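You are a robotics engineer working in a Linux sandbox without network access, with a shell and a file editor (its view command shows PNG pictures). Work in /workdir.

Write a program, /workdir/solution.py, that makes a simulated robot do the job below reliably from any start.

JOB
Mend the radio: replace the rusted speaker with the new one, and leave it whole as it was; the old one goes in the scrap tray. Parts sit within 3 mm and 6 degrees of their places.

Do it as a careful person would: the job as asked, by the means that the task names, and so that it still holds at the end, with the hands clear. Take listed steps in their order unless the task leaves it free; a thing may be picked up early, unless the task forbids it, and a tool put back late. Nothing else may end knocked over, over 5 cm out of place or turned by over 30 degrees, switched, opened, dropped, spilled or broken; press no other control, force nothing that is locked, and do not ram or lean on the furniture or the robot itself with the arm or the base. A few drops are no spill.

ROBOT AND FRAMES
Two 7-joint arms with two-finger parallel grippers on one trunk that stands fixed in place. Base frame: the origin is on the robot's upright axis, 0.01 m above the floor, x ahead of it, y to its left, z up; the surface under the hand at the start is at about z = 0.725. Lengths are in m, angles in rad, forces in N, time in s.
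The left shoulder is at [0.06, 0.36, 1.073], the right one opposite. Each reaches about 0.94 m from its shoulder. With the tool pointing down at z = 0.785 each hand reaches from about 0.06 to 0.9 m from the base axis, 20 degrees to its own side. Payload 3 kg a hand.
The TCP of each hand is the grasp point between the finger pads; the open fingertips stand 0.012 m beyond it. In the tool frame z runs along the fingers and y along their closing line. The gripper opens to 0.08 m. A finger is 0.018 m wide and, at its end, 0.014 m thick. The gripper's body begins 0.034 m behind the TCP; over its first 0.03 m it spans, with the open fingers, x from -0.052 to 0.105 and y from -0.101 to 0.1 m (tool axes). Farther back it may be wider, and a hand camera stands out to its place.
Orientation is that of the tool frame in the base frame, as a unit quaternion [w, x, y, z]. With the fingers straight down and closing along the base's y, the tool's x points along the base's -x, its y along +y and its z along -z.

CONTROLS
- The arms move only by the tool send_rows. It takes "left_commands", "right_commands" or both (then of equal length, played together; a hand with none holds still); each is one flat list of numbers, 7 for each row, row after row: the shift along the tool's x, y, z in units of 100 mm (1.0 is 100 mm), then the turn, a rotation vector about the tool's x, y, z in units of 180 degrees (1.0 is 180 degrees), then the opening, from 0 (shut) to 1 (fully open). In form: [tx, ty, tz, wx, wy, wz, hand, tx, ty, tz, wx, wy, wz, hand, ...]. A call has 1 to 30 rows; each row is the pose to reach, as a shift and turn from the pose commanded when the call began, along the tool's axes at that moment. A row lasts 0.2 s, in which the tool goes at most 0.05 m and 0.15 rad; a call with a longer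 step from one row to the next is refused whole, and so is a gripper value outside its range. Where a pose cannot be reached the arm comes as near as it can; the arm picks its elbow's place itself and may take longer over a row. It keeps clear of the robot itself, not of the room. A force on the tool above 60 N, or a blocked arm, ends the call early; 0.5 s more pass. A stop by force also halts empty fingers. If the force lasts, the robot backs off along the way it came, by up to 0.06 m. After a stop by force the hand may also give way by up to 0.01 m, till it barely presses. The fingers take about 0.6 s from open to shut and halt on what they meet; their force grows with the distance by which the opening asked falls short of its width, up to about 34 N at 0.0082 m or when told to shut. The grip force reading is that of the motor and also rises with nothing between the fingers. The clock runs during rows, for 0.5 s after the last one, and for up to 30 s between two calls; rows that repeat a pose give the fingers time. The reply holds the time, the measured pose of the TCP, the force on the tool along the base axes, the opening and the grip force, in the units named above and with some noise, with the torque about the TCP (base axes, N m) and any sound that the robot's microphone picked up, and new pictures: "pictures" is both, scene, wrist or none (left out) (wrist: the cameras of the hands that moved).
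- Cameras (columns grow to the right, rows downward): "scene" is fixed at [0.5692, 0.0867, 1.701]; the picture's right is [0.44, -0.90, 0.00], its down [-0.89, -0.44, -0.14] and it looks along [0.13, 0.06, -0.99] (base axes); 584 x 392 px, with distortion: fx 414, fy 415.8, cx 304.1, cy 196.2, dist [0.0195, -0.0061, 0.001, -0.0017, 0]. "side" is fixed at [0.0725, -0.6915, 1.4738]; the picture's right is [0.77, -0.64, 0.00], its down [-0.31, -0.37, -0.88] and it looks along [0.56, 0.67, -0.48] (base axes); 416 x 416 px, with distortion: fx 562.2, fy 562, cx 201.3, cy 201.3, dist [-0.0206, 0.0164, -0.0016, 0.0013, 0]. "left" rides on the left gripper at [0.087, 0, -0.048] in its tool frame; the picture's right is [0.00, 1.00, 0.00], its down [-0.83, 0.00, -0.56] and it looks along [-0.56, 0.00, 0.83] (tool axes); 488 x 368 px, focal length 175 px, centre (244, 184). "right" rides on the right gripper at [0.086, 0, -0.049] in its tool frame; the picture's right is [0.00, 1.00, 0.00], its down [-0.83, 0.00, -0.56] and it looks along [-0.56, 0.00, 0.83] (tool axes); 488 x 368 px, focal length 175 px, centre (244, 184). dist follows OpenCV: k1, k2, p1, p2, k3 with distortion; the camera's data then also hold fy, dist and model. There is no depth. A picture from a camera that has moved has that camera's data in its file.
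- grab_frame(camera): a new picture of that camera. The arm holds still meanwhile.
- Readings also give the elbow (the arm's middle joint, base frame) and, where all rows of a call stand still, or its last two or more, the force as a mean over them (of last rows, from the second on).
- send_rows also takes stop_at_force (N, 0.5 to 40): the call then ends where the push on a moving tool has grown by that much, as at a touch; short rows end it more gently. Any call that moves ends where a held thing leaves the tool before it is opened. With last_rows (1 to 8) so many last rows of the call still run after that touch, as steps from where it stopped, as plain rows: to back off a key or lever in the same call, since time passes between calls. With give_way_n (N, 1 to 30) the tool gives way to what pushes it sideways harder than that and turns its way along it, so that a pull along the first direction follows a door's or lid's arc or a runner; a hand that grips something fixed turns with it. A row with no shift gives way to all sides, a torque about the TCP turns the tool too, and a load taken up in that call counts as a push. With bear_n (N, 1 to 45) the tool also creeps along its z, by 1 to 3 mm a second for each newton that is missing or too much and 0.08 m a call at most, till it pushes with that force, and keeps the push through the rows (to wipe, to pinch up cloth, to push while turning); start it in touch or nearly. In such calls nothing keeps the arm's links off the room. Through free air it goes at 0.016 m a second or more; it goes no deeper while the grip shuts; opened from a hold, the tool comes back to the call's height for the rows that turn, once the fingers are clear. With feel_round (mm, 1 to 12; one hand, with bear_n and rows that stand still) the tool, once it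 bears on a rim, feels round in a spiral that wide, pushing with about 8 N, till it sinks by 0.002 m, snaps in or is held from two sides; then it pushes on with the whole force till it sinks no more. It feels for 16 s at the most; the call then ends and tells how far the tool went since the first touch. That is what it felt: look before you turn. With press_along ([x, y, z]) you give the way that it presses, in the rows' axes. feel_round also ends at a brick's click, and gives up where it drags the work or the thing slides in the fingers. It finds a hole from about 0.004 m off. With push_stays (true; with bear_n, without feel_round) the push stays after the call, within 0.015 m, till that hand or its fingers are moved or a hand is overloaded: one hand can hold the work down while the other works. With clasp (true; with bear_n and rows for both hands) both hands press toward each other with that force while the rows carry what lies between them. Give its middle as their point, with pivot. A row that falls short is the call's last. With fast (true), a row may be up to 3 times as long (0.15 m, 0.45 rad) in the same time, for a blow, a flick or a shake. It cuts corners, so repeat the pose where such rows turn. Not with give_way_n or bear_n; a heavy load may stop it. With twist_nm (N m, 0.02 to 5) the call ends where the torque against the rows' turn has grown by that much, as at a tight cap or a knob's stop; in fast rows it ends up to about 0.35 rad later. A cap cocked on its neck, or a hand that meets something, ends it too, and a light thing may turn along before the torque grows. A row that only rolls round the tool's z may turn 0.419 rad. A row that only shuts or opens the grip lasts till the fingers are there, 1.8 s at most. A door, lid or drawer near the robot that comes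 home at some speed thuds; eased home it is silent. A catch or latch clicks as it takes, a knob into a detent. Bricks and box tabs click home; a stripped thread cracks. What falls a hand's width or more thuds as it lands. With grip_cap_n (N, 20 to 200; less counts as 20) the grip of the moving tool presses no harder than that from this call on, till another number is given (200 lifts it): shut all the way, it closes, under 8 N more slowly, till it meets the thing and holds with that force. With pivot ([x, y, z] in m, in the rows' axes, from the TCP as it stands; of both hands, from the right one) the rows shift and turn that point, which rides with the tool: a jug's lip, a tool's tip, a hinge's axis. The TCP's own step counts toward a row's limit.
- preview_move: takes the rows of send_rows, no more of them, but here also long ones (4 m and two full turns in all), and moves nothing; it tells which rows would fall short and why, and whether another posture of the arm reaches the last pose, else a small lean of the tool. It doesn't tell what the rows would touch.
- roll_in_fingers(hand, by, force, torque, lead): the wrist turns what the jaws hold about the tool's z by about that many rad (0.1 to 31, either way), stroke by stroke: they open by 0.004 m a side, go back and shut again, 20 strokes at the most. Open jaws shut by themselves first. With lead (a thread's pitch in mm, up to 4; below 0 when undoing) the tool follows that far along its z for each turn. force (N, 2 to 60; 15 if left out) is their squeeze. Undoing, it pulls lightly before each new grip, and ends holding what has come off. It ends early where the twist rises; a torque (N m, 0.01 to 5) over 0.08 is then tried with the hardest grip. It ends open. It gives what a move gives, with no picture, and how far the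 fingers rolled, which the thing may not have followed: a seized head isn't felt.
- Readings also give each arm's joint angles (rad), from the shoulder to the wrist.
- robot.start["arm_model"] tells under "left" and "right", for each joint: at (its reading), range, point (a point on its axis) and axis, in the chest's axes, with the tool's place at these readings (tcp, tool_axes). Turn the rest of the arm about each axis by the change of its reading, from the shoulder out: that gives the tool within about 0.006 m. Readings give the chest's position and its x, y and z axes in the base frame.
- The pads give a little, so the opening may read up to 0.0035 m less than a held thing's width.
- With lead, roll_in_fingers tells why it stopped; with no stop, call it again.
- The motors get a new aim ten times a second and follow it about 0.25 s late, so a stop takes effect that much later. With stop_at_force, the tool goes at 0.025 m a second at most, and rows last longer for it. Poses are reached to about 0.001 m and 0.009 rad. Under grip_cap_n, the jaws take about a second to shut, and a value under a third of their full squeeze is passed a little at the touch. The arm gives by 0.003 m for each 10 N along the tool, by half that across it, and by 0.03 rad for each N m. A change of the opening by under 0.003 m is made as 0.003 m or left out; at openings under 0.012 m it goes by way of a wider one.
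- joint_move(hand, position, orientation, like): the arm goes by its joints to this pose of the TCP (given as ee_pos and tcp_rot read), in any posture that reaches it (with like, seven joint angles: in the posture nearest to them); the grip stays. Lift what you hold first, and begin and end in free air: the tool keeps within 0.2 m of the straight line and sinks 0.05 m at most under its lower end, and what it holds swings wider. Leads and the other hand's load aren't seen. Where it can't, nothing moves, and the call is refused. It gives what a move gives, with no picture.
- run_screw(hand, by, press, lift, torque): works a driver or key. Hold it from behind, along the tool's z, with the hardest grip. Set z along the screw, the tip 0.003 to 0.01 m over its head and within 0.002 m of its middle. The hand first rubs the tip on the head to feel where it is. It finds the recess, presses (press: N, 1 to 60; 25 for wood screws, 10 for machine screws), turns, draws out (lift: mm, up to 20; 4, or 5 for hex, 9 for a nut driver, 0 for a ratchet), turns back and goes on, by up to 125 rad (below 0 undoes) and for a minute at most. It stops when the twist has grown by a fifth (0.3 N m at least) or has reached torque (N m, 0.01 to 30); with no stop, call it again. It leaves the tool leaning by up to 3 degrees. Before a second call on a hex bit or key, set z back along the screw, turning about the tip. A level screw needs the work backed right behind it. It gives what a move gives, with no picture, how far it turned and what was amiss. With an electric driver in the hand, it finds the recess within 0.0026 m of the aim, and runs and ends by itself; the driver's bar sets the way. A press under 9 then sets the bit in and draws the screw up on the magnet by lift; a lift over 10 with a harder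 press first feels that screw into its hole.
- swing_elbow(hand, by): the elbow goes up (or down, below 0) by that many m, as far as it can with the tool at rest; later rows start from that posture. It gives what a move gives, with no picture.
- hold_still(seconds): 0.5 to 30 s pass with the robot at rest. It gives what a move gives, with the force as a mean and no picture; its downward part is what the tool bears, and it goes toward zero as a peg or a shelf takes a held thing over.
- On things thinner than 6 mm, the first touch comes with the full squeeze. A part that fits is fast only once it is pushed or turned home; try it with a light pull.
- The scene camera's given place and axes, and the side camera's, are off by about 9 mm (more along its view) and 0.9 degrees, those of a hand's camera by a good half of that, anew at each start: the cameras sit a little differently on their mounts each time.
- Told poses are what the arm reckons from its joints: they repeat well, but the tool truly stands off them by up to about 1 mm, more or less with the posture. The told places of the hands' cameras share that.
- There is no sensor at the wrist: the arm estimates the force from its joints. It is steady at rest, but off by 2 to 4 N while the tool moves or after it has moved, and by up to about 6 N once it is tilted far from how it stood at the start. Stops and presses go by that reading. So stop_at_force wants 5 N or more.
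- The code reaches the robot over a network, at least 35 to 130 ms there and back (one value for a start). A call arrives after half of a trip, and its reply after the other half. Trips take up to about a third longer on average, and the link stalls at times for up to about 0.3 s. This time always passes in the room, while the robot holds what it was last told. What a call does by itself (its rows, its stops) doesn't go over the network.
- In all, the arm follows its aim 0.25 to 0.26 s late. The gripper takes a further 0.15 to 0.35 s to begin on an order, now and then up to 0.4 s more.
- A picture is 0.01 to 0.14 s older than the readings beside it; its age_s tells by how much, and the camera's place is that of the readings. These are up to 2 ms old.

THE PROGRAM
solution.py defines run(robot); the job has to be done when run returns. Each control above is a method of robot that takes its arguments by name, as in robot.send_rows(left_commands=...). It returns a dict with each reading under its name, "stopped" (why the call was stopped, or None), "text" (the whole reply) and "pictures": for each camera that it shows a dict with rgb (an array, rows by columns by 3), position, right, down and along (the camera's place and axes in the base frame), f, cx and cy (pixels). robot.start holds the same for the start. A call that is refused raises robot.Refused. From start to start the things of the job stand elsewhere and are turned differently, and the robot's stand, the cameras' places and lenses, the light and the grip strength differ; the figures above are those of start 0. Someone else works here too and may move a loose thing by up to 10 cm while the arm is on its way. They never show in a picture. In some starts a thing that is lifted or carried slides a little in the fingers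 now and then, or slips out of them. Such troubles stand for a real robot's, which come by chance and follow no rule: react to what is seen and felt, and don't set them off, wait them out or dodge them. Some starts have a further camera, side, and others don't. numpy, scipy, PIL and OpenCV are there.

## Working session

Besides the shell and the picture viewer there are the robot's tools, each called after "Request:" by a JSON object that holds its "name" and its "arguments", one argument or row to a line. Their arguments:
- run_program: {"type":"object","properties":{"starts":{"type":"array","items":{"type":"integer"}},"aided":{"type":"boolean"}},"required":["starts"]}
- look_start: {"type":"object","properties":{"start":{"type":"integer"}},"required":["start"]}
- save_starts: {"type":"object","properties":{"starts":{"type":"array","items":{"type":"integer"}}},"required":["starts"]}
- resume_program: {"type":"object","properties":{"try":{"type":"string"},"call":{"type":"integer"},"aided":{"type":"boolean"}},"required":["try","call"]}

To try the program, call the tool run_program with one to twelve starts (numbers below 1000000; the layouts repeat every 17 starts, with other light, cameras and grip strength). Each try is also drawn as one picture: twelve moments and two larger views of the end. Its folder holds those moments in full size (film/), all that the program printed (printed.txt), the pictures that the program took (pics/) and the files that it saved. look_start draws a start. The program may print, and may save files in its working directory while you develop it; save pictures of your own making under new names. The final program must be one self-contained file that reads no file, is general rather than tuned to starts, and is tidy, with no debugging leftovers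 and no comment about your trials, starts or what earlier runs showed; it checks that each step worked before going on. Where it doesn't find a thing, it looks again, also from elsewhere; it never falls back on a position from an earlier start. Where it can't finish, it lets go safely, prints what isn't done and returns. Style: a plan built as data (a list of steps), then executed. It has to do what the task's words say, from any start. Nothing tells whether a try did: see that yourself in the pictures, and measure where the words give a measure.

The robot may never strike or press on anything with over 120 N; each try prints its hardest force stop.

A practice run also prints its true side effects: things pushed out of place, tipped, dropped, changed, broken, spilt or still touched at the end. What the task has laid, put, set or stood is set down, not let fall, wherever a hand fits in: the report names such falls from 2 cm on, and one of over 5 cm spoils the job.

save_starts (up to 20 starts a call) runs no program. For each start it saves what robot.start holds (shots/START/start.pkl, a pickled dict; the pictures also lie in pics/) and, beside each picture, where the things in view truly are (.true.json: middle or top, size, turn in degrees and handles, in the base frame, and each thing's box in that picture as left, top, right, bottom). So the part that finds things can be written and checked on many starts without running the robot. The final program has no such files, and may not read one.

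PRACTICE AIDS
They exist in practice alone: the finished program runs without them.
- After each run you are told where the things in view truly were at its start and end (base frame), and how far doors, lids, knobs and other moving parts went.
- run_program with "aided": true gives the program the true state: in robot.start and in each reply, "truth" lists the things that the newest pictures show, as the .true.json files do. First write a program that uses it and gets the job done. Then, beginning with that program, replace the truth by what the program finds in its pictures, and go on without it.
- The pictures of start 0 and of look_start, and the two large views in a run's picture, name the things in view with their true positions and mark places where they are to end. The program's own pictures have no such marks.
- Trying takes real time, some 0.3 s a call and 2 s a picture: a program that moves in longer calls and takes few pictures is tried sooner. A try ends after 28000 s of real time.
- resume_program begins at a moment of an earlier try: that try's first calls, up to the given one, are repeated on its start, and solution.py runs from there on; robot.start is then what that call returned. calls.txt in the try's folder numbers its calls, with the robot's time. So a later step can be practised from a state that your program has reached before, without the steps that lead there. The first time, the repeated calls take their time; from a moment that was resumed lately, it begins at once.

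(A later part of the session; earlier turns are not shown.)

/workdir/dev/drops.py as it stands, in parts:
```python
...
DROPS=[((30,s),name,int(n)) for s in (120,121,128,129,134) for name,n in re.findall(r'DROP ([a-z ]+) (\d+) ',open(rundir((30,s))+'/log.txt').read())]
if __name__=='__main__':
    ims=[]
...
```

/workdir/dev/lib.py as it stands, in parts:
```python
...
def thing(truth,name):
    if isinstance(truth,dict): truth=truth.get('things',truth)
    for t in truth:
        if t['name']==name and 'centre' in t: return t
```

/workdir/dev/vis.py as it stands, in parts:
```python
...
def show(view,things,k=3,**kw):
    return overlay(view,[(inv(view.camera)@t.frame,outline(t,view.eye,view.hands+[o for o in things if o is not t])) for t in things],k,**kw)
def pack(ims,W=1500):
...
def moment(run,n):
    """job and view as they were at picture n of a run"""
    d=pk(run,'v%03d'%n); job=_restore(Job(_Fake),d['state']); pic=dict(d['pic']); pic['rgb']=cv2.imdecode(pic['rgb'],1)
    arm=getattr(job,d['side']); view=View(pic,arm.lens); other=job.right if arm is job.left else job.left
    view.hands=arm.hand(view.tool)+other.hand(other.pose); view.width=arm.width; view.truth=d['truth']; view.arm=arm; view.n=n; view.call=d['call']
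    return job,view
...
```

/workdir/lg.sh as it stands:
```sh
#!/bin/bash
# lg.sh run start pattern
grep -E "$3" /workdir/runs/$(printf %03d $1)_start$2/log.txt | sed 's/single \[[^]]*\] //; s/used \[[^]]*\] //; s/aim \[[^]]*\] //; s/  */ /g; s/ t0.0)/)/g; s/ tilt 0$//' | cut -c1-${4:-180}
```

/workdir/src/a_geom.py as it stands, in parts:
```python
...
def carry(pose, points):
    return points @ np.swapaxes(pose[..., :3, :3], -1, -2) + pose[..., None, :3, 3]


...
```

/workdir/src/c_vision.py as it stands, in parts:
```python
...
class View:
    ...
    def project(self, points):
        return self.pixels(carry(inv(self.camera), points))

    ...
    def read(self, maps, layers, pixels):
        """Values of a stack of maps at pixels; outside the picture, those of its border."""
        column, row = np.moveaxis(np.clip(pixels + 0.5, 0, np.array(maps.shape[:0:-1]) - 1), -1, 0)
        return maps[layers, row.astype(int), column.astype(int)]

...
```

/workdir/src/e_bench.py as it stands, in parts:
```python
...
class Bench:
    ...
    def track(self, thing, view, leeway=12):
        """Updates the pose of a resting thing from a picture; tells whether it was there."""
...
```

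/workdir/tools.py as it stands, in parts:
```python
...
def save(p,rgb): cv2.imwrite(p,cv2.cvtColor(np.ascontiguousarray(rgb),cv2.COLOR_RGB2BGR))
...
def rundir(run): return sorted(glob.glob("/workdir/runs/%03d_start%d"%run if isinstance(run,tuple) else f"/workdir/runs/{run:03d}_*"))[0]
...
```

View /workdir/tmp/a.png

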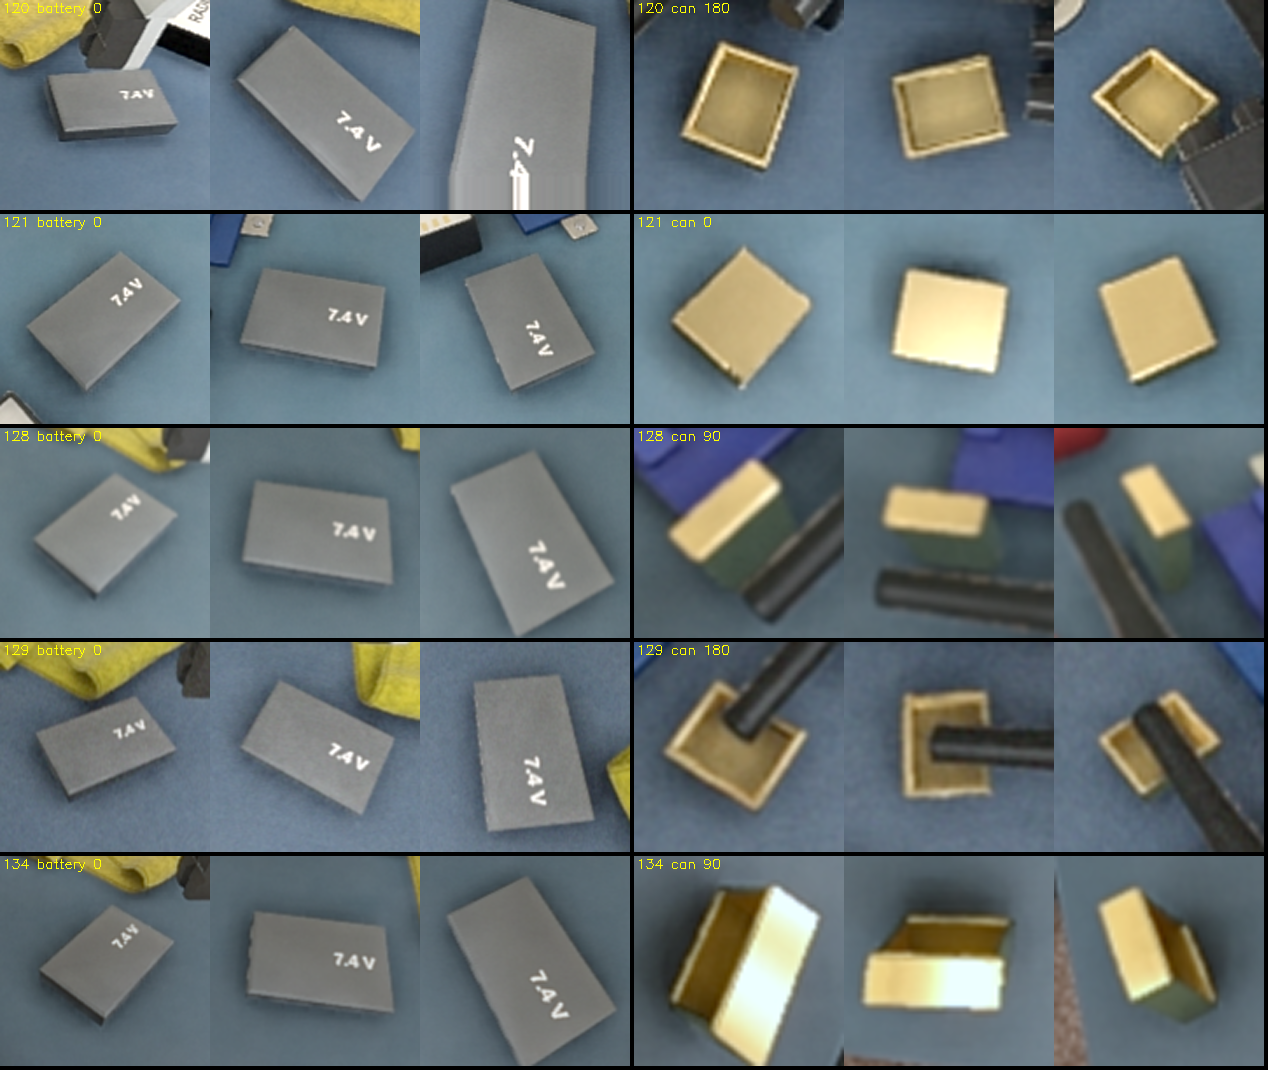

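```bash
cd /workdir; ./lg.sh 29 104 'STEP|held v|still v' 70 | sed -n 12,50p; cd dev; python3 - <<'E'
from drops import *
ims=[]
for run,n in (((30,134),53),((30,134),52),((30,134),51),((30,121),42)):
    job,v=moment(run,n); ims.append(show(v,[],2,crop=False))
save('/workdir/tmp/a.png',pack(ims,2000))
E
```

```text
 172 still v29 can True e0.90 c0.82 TRUE d[ 0.1 -0.1 0.2] yaw+0.1
 180 == STEP take out board t=292 real 241 cpu 10
 188 still v32 board True e0.60 c0.61 TRUE d[-0.3 0.1 0.2] yaw+0.3
 196 == STEP take out ring t=317 real 257 cpu 11
 203 still v35 ring True e0.83 c0.67 TRUE d[ 0.4 -0.3 0. ] yaw+0.0
 211 == STEP scrap old speaker t=339 real 272 cpu 11
 222 still v38 old speaker True e0.68 c0.58 TRUE d[0.5 0.6 0.5] yaw+0.
 233 == STEP put in new speaker t=369 real 291 cpu 12
 240 still v42 new speaker True e0.96 c0.71 TRUE d[-0.3 -0.1 -0.4] yaw
 245 held v43 new speaker wide [-0.35 -0.09 -1.73] e0.87 c0.62 e0.85 c
 255 == STEP put in ring t=394 real 309 cpu 13
 264 still v47 ring True e0.96 c0.66 TRUE d[-0.2 -0.2 0.3] yaw+0.0
 269 held v48 ring wide [-1.77 1.2 -1.99] e0.95 c0.74 e0.92 c0.77 TRUE
 279 == STEP put in board t=423 real 331 cpu 14
 287 still v51 board True e0.83 c0.85 TRUE d[-0.2 -0.5 0.8] yaw-0.3
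 292 held v52 board wide [-0.82 0.73 0.47] e0.84 c0.80 e0.86 c0.78 TRU
 305 == STEP put in can t=457 real 354 cpu 15
 313 still v55 can True e0.79 c0.61 TRUE d[ 0.5 0.6 -0.2] yaw-0.5
 328 still v58 can True e0.82 c0.79 TRUE d[ 0.1 0.2 -0.2] yaw-0.5
 333 held v59 can wide [ 0.58 -0.84 -0.34] e0.88 c0.65 e0.89 c0.65 TRU
 342 == STEP put in chassis t=506 real 389 cpu 17
 350 still v62 chassis True e0.95 c0.90 TRUE d[0.3 0.3 0.3] yaw-0.2
 355 held v63 chassis wide [-0.6 -0.45 0.36] e0.89 c0.78 e0.97 c0.74 T
 374 == STEP put in battery t=558 real 427 cpu 19
 381 still v66 battery True e0.70 c0.82 TRUE d[ 0.1 -0.7 1. ] yaw-0.5
 386 held v67 battery wide [-0.14 0.3 0.2 ] e0.79 c0.83 e0.79 c0.82 TR
 405 == STEP put in clip t=604 real 461 cpu 20
 412 still v70 clip True e0.91 c0.68 TRUE d[-0.6 0.2 0.3] yaw-0.3
 417 held v71 clip wide [-0.01 -0.76 0.39] e0.89 c0.76 e0.95 c0.78 TRU
 434 == STEP radio to holder t=646 real 492 cpu 21
 441 still v74 radio True e0.77 c0.65 TRUE d[-0.2 0.5 0.1] yaw-0.1
 446 held v75 radio wide [-0.27 0.78 4.17] SLID e0.27 c0.32 e0.66 c0.3
 457 still v78 radio True e0.75 c0.71 TRUE d[-0.2 -0.2 0.1] yaw-0.2
 462 held v79 radio wide [0.24 0.14 0.78] e0.55 c0.29 e0.60 c0.30 TRUE
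 471 == STEP clear hands t=698 real 541 cpu 24
```

View /workdir/tmp/a.png

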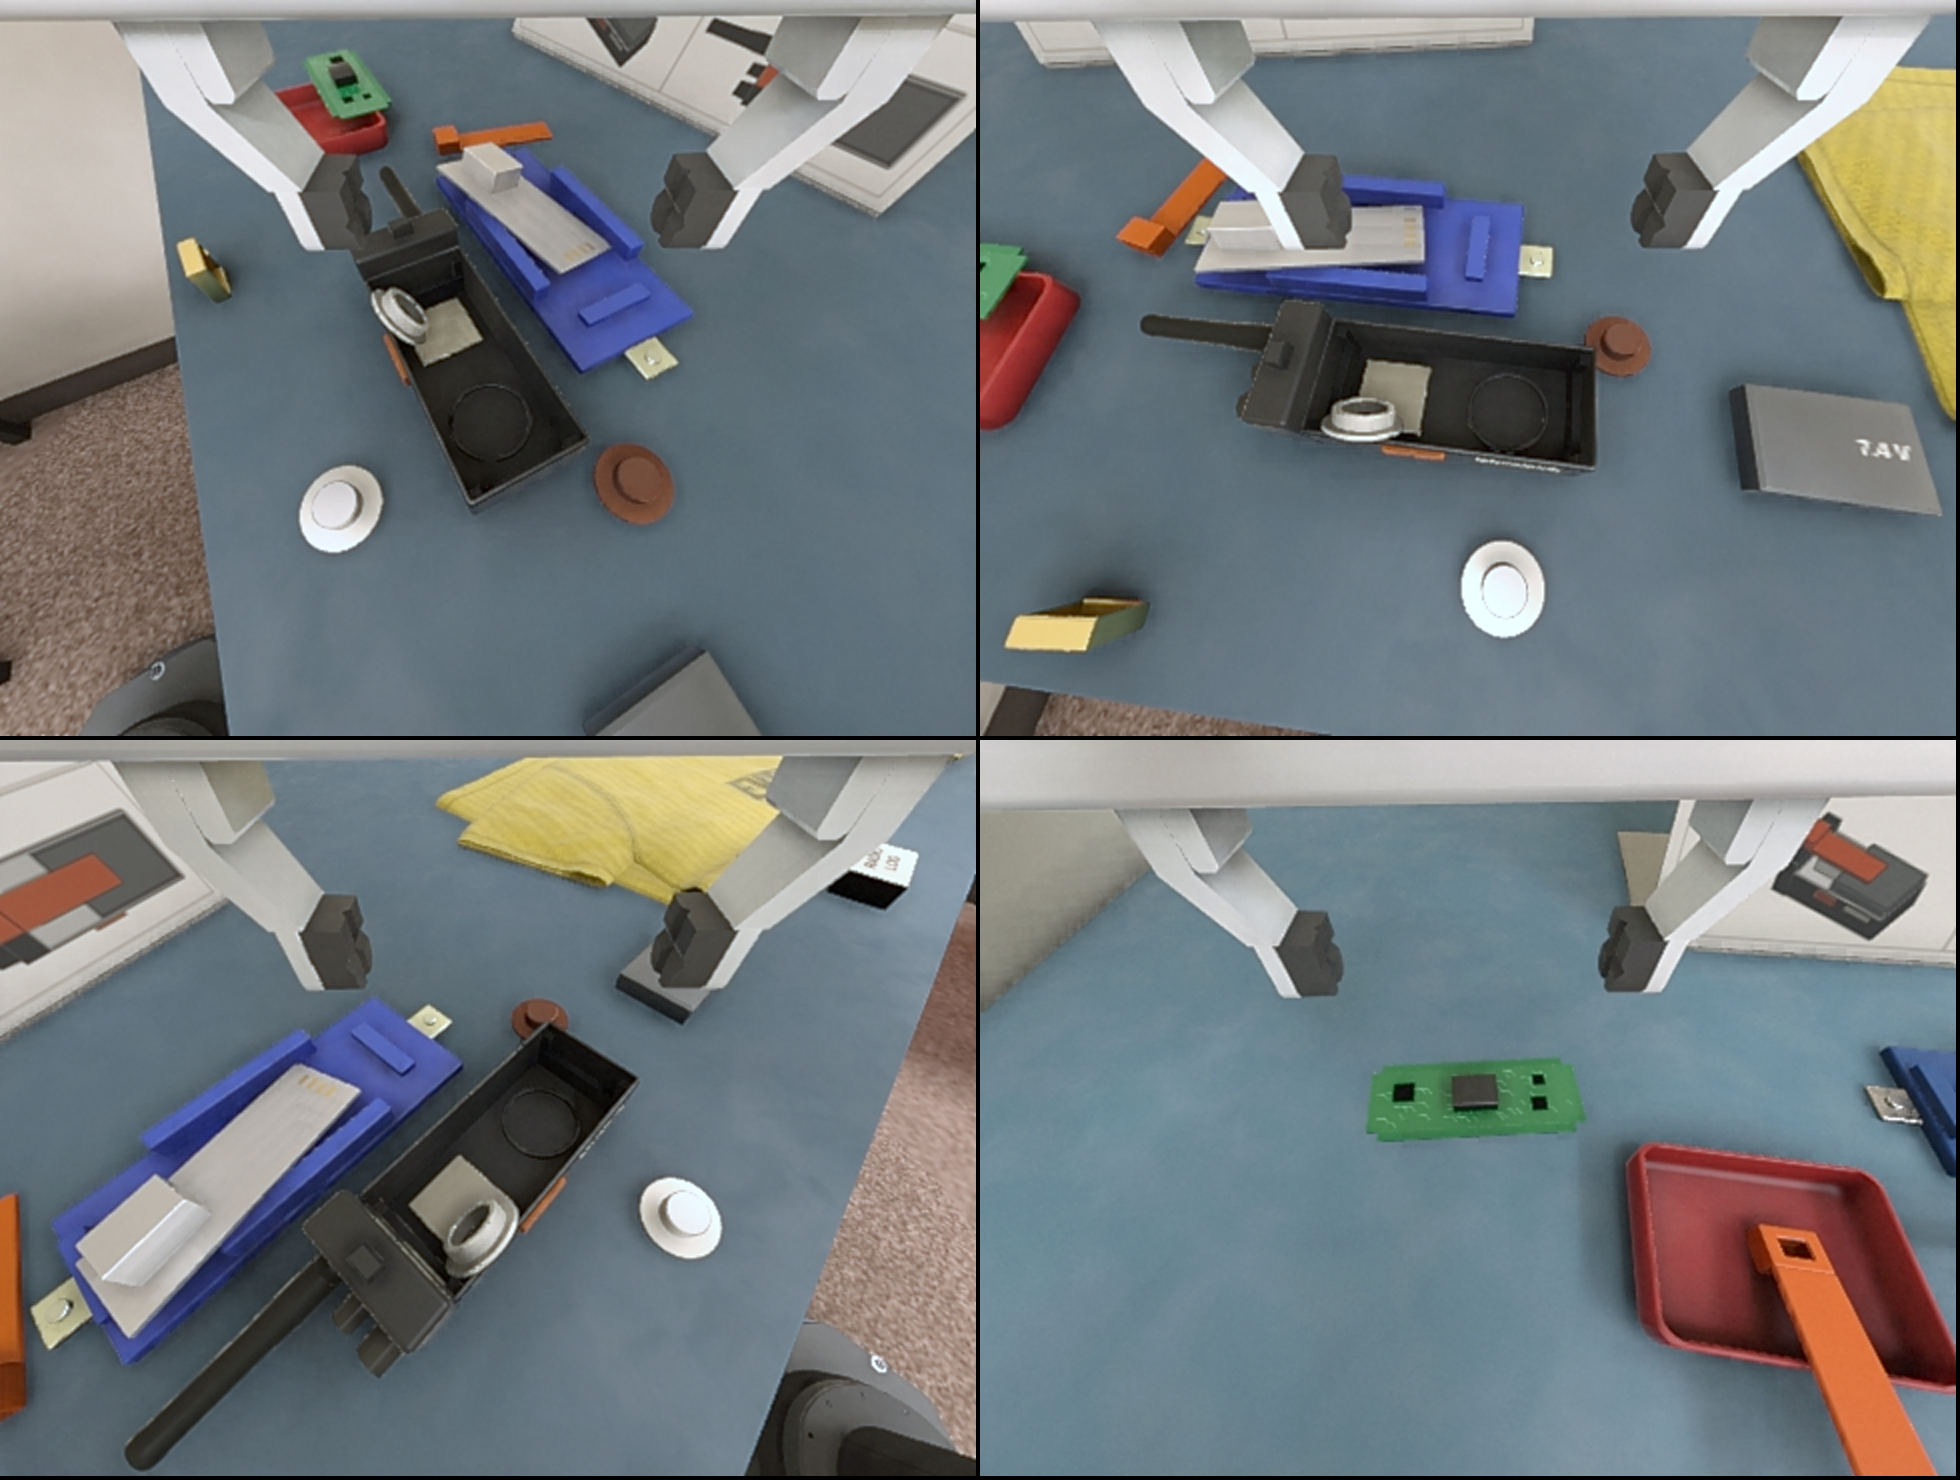

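```bash
cd /workdir/dev; cat > d2.py <<'E'
from drops import *
def ortho(v,thing,z,xr,yr,k=5):
    ys=np.arange(yr[0],yr[1],1/k); xs=np.arange(xr[0],xr[1],1/k)
    P=np.stack([*np.meshgrid(xs,ys,indexing='ij'),np.full((len(xs),len(ys)),z)],-1)
    px=v.project(carry(thing.frame,P.reshape(-1,3))).reshape(len(xs),len(ys),2).astype(np.float32)
    im=cv2.remap(v.rgb,px,None,cv2.INTER_CUBIC); im=(255*np.clip(im/230,0,1)**.6).astype(np.uint8)
    for y in range(-200,200,10):
        if yr[0]<=y<yr[1]:
            c=int((y-yr[0])*k); cv2.putText(im,str(y),(c+1,10),0,.35,(255,255,0),1); im[::4,c]=(255,255,0)
    for x in range(-200,200,10):
        if xr[0]<=x<xr[1]:
            c=int((x-xr[0])*k); cv2.putText(im,str(x),(1,c-2),0,.35,(255,255,0),1); im[c,::4]=(255,255,0)
    return im
if __name__=='__main__':
    ims=[]
    job,v=moment((29,104),33); ims.append(ortho(v,job.things['board'],3,(-35,35),(-75,75)))
    job,v=moment((29,104),51); ims.append(ortho(v,job.things['board'],3,(-35,35),(-75,75)))
    job,v=moment((29,104),66); ims.append(ortho(v,job.things['battery'],17.3,(-35,35),(-50,50)))
    job,v=moment((30,134),51); ims.append(ortho(v,job.radio,27,(-40,40),(70,130)))
    job,v=moment((30,129),37); ims.append(ortho(v,job.radio,27,(-40,40),(70,130)))
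    job,v=moment((30,120),40); ims.append(ortho(v,job.radio,27,(-40,40),(70,130)))
    job,v=moment((30,134),52); ims.append(ortho(v,job.radio,17,(-40,40),(-80,80)))
    job,v=moment((30,134),52); ims.append(ortho(v,job.radio,8,(-40,40),(-80,80)))
    save('/workdir/tmp/a.png',pack(ims,1620))
E
python3 d2.py
```

```text
(no output)
```

View /workdir/tmp/a.png

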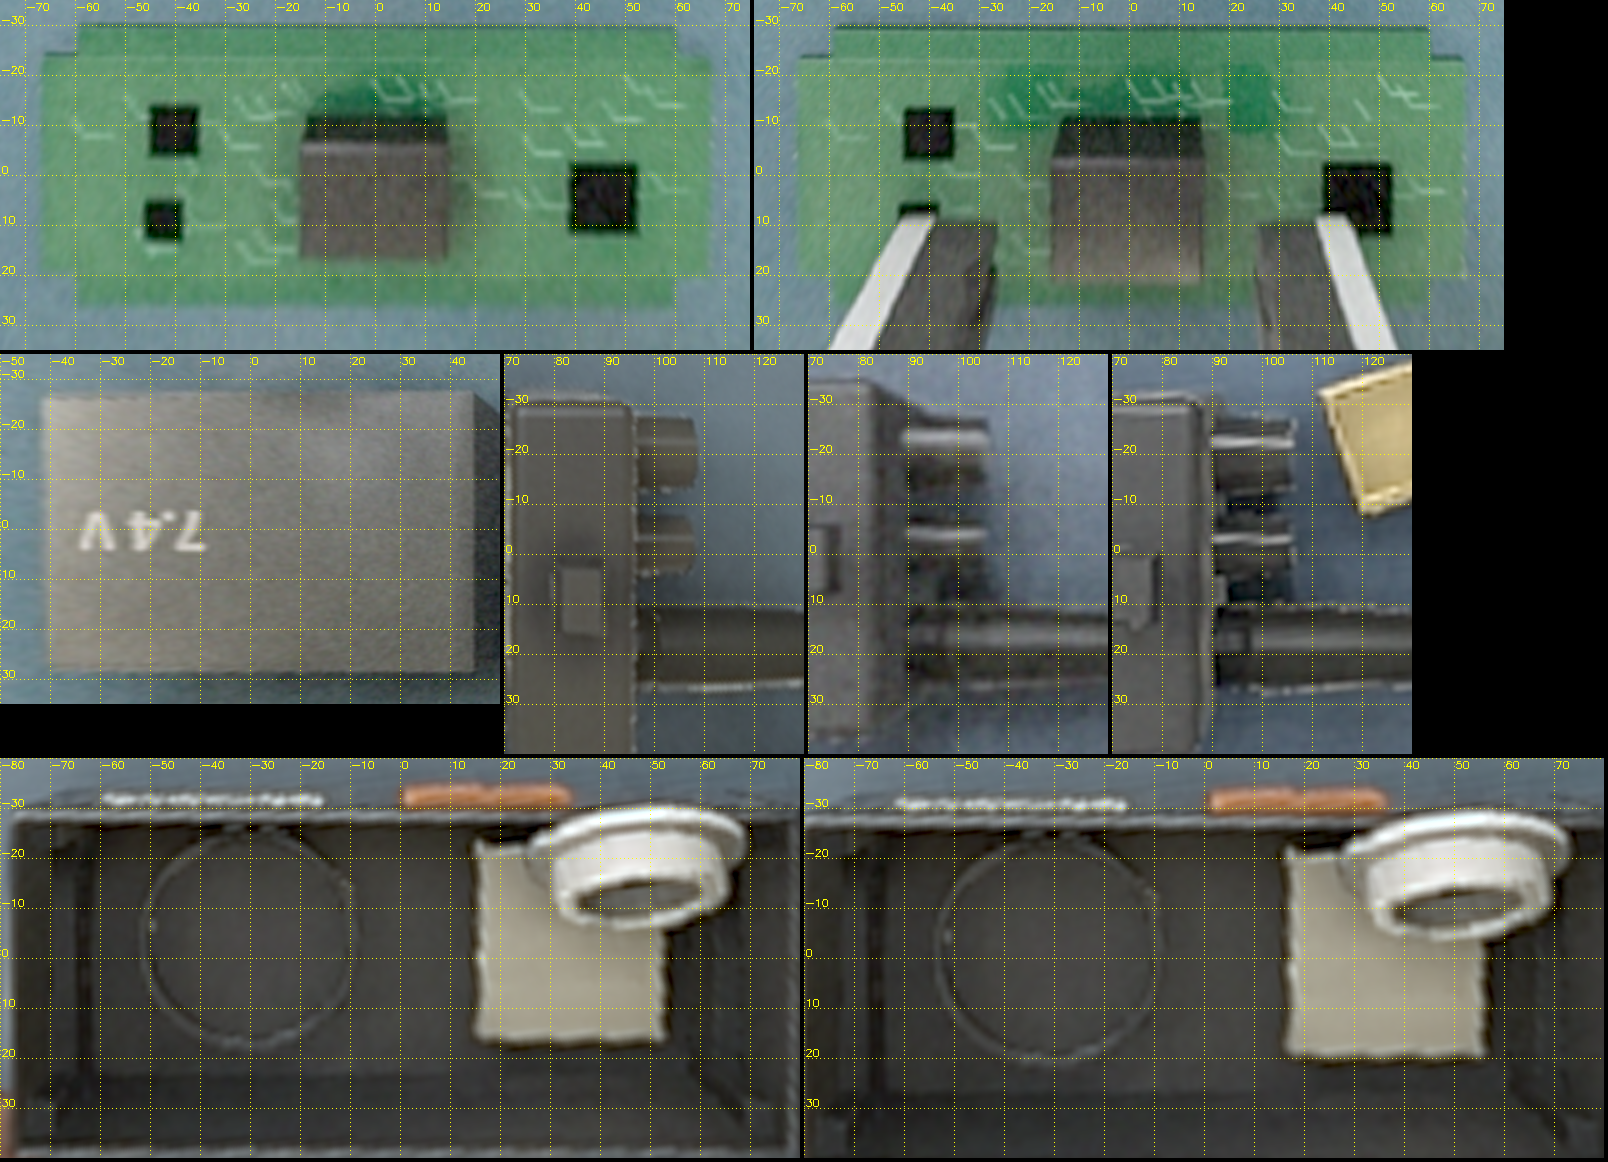

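```bash
cd /workdir/dev; cat > d3.py <<'E'
from d2 import *
ims=[]
for run in [(29,106),(29,108),(29,110),(29,111),(29,109),(28,102),(28,105),(26,115)]:
    L=open(rundir(run)+'/log.txt').read()
    for name,z,xr,yr in (('board',2,(-32,32),(-72,72)),('battery',17.3,(-32,32),(-48,48))):
        m=re.findall(r'track v(\d+) %s True'%name,L)
        if len(m)<2: continue
        job,v=moment(run,int(m[-1 if name=='battery' else 1])); job.track(job.things[name],v); ims.append(ortho(v,job.things[name],z,xr,yr,3))
save('/workdir/tmp/a.png',pack(ims,1480))
E
python3 d3.py
```

```text
(no output)
```

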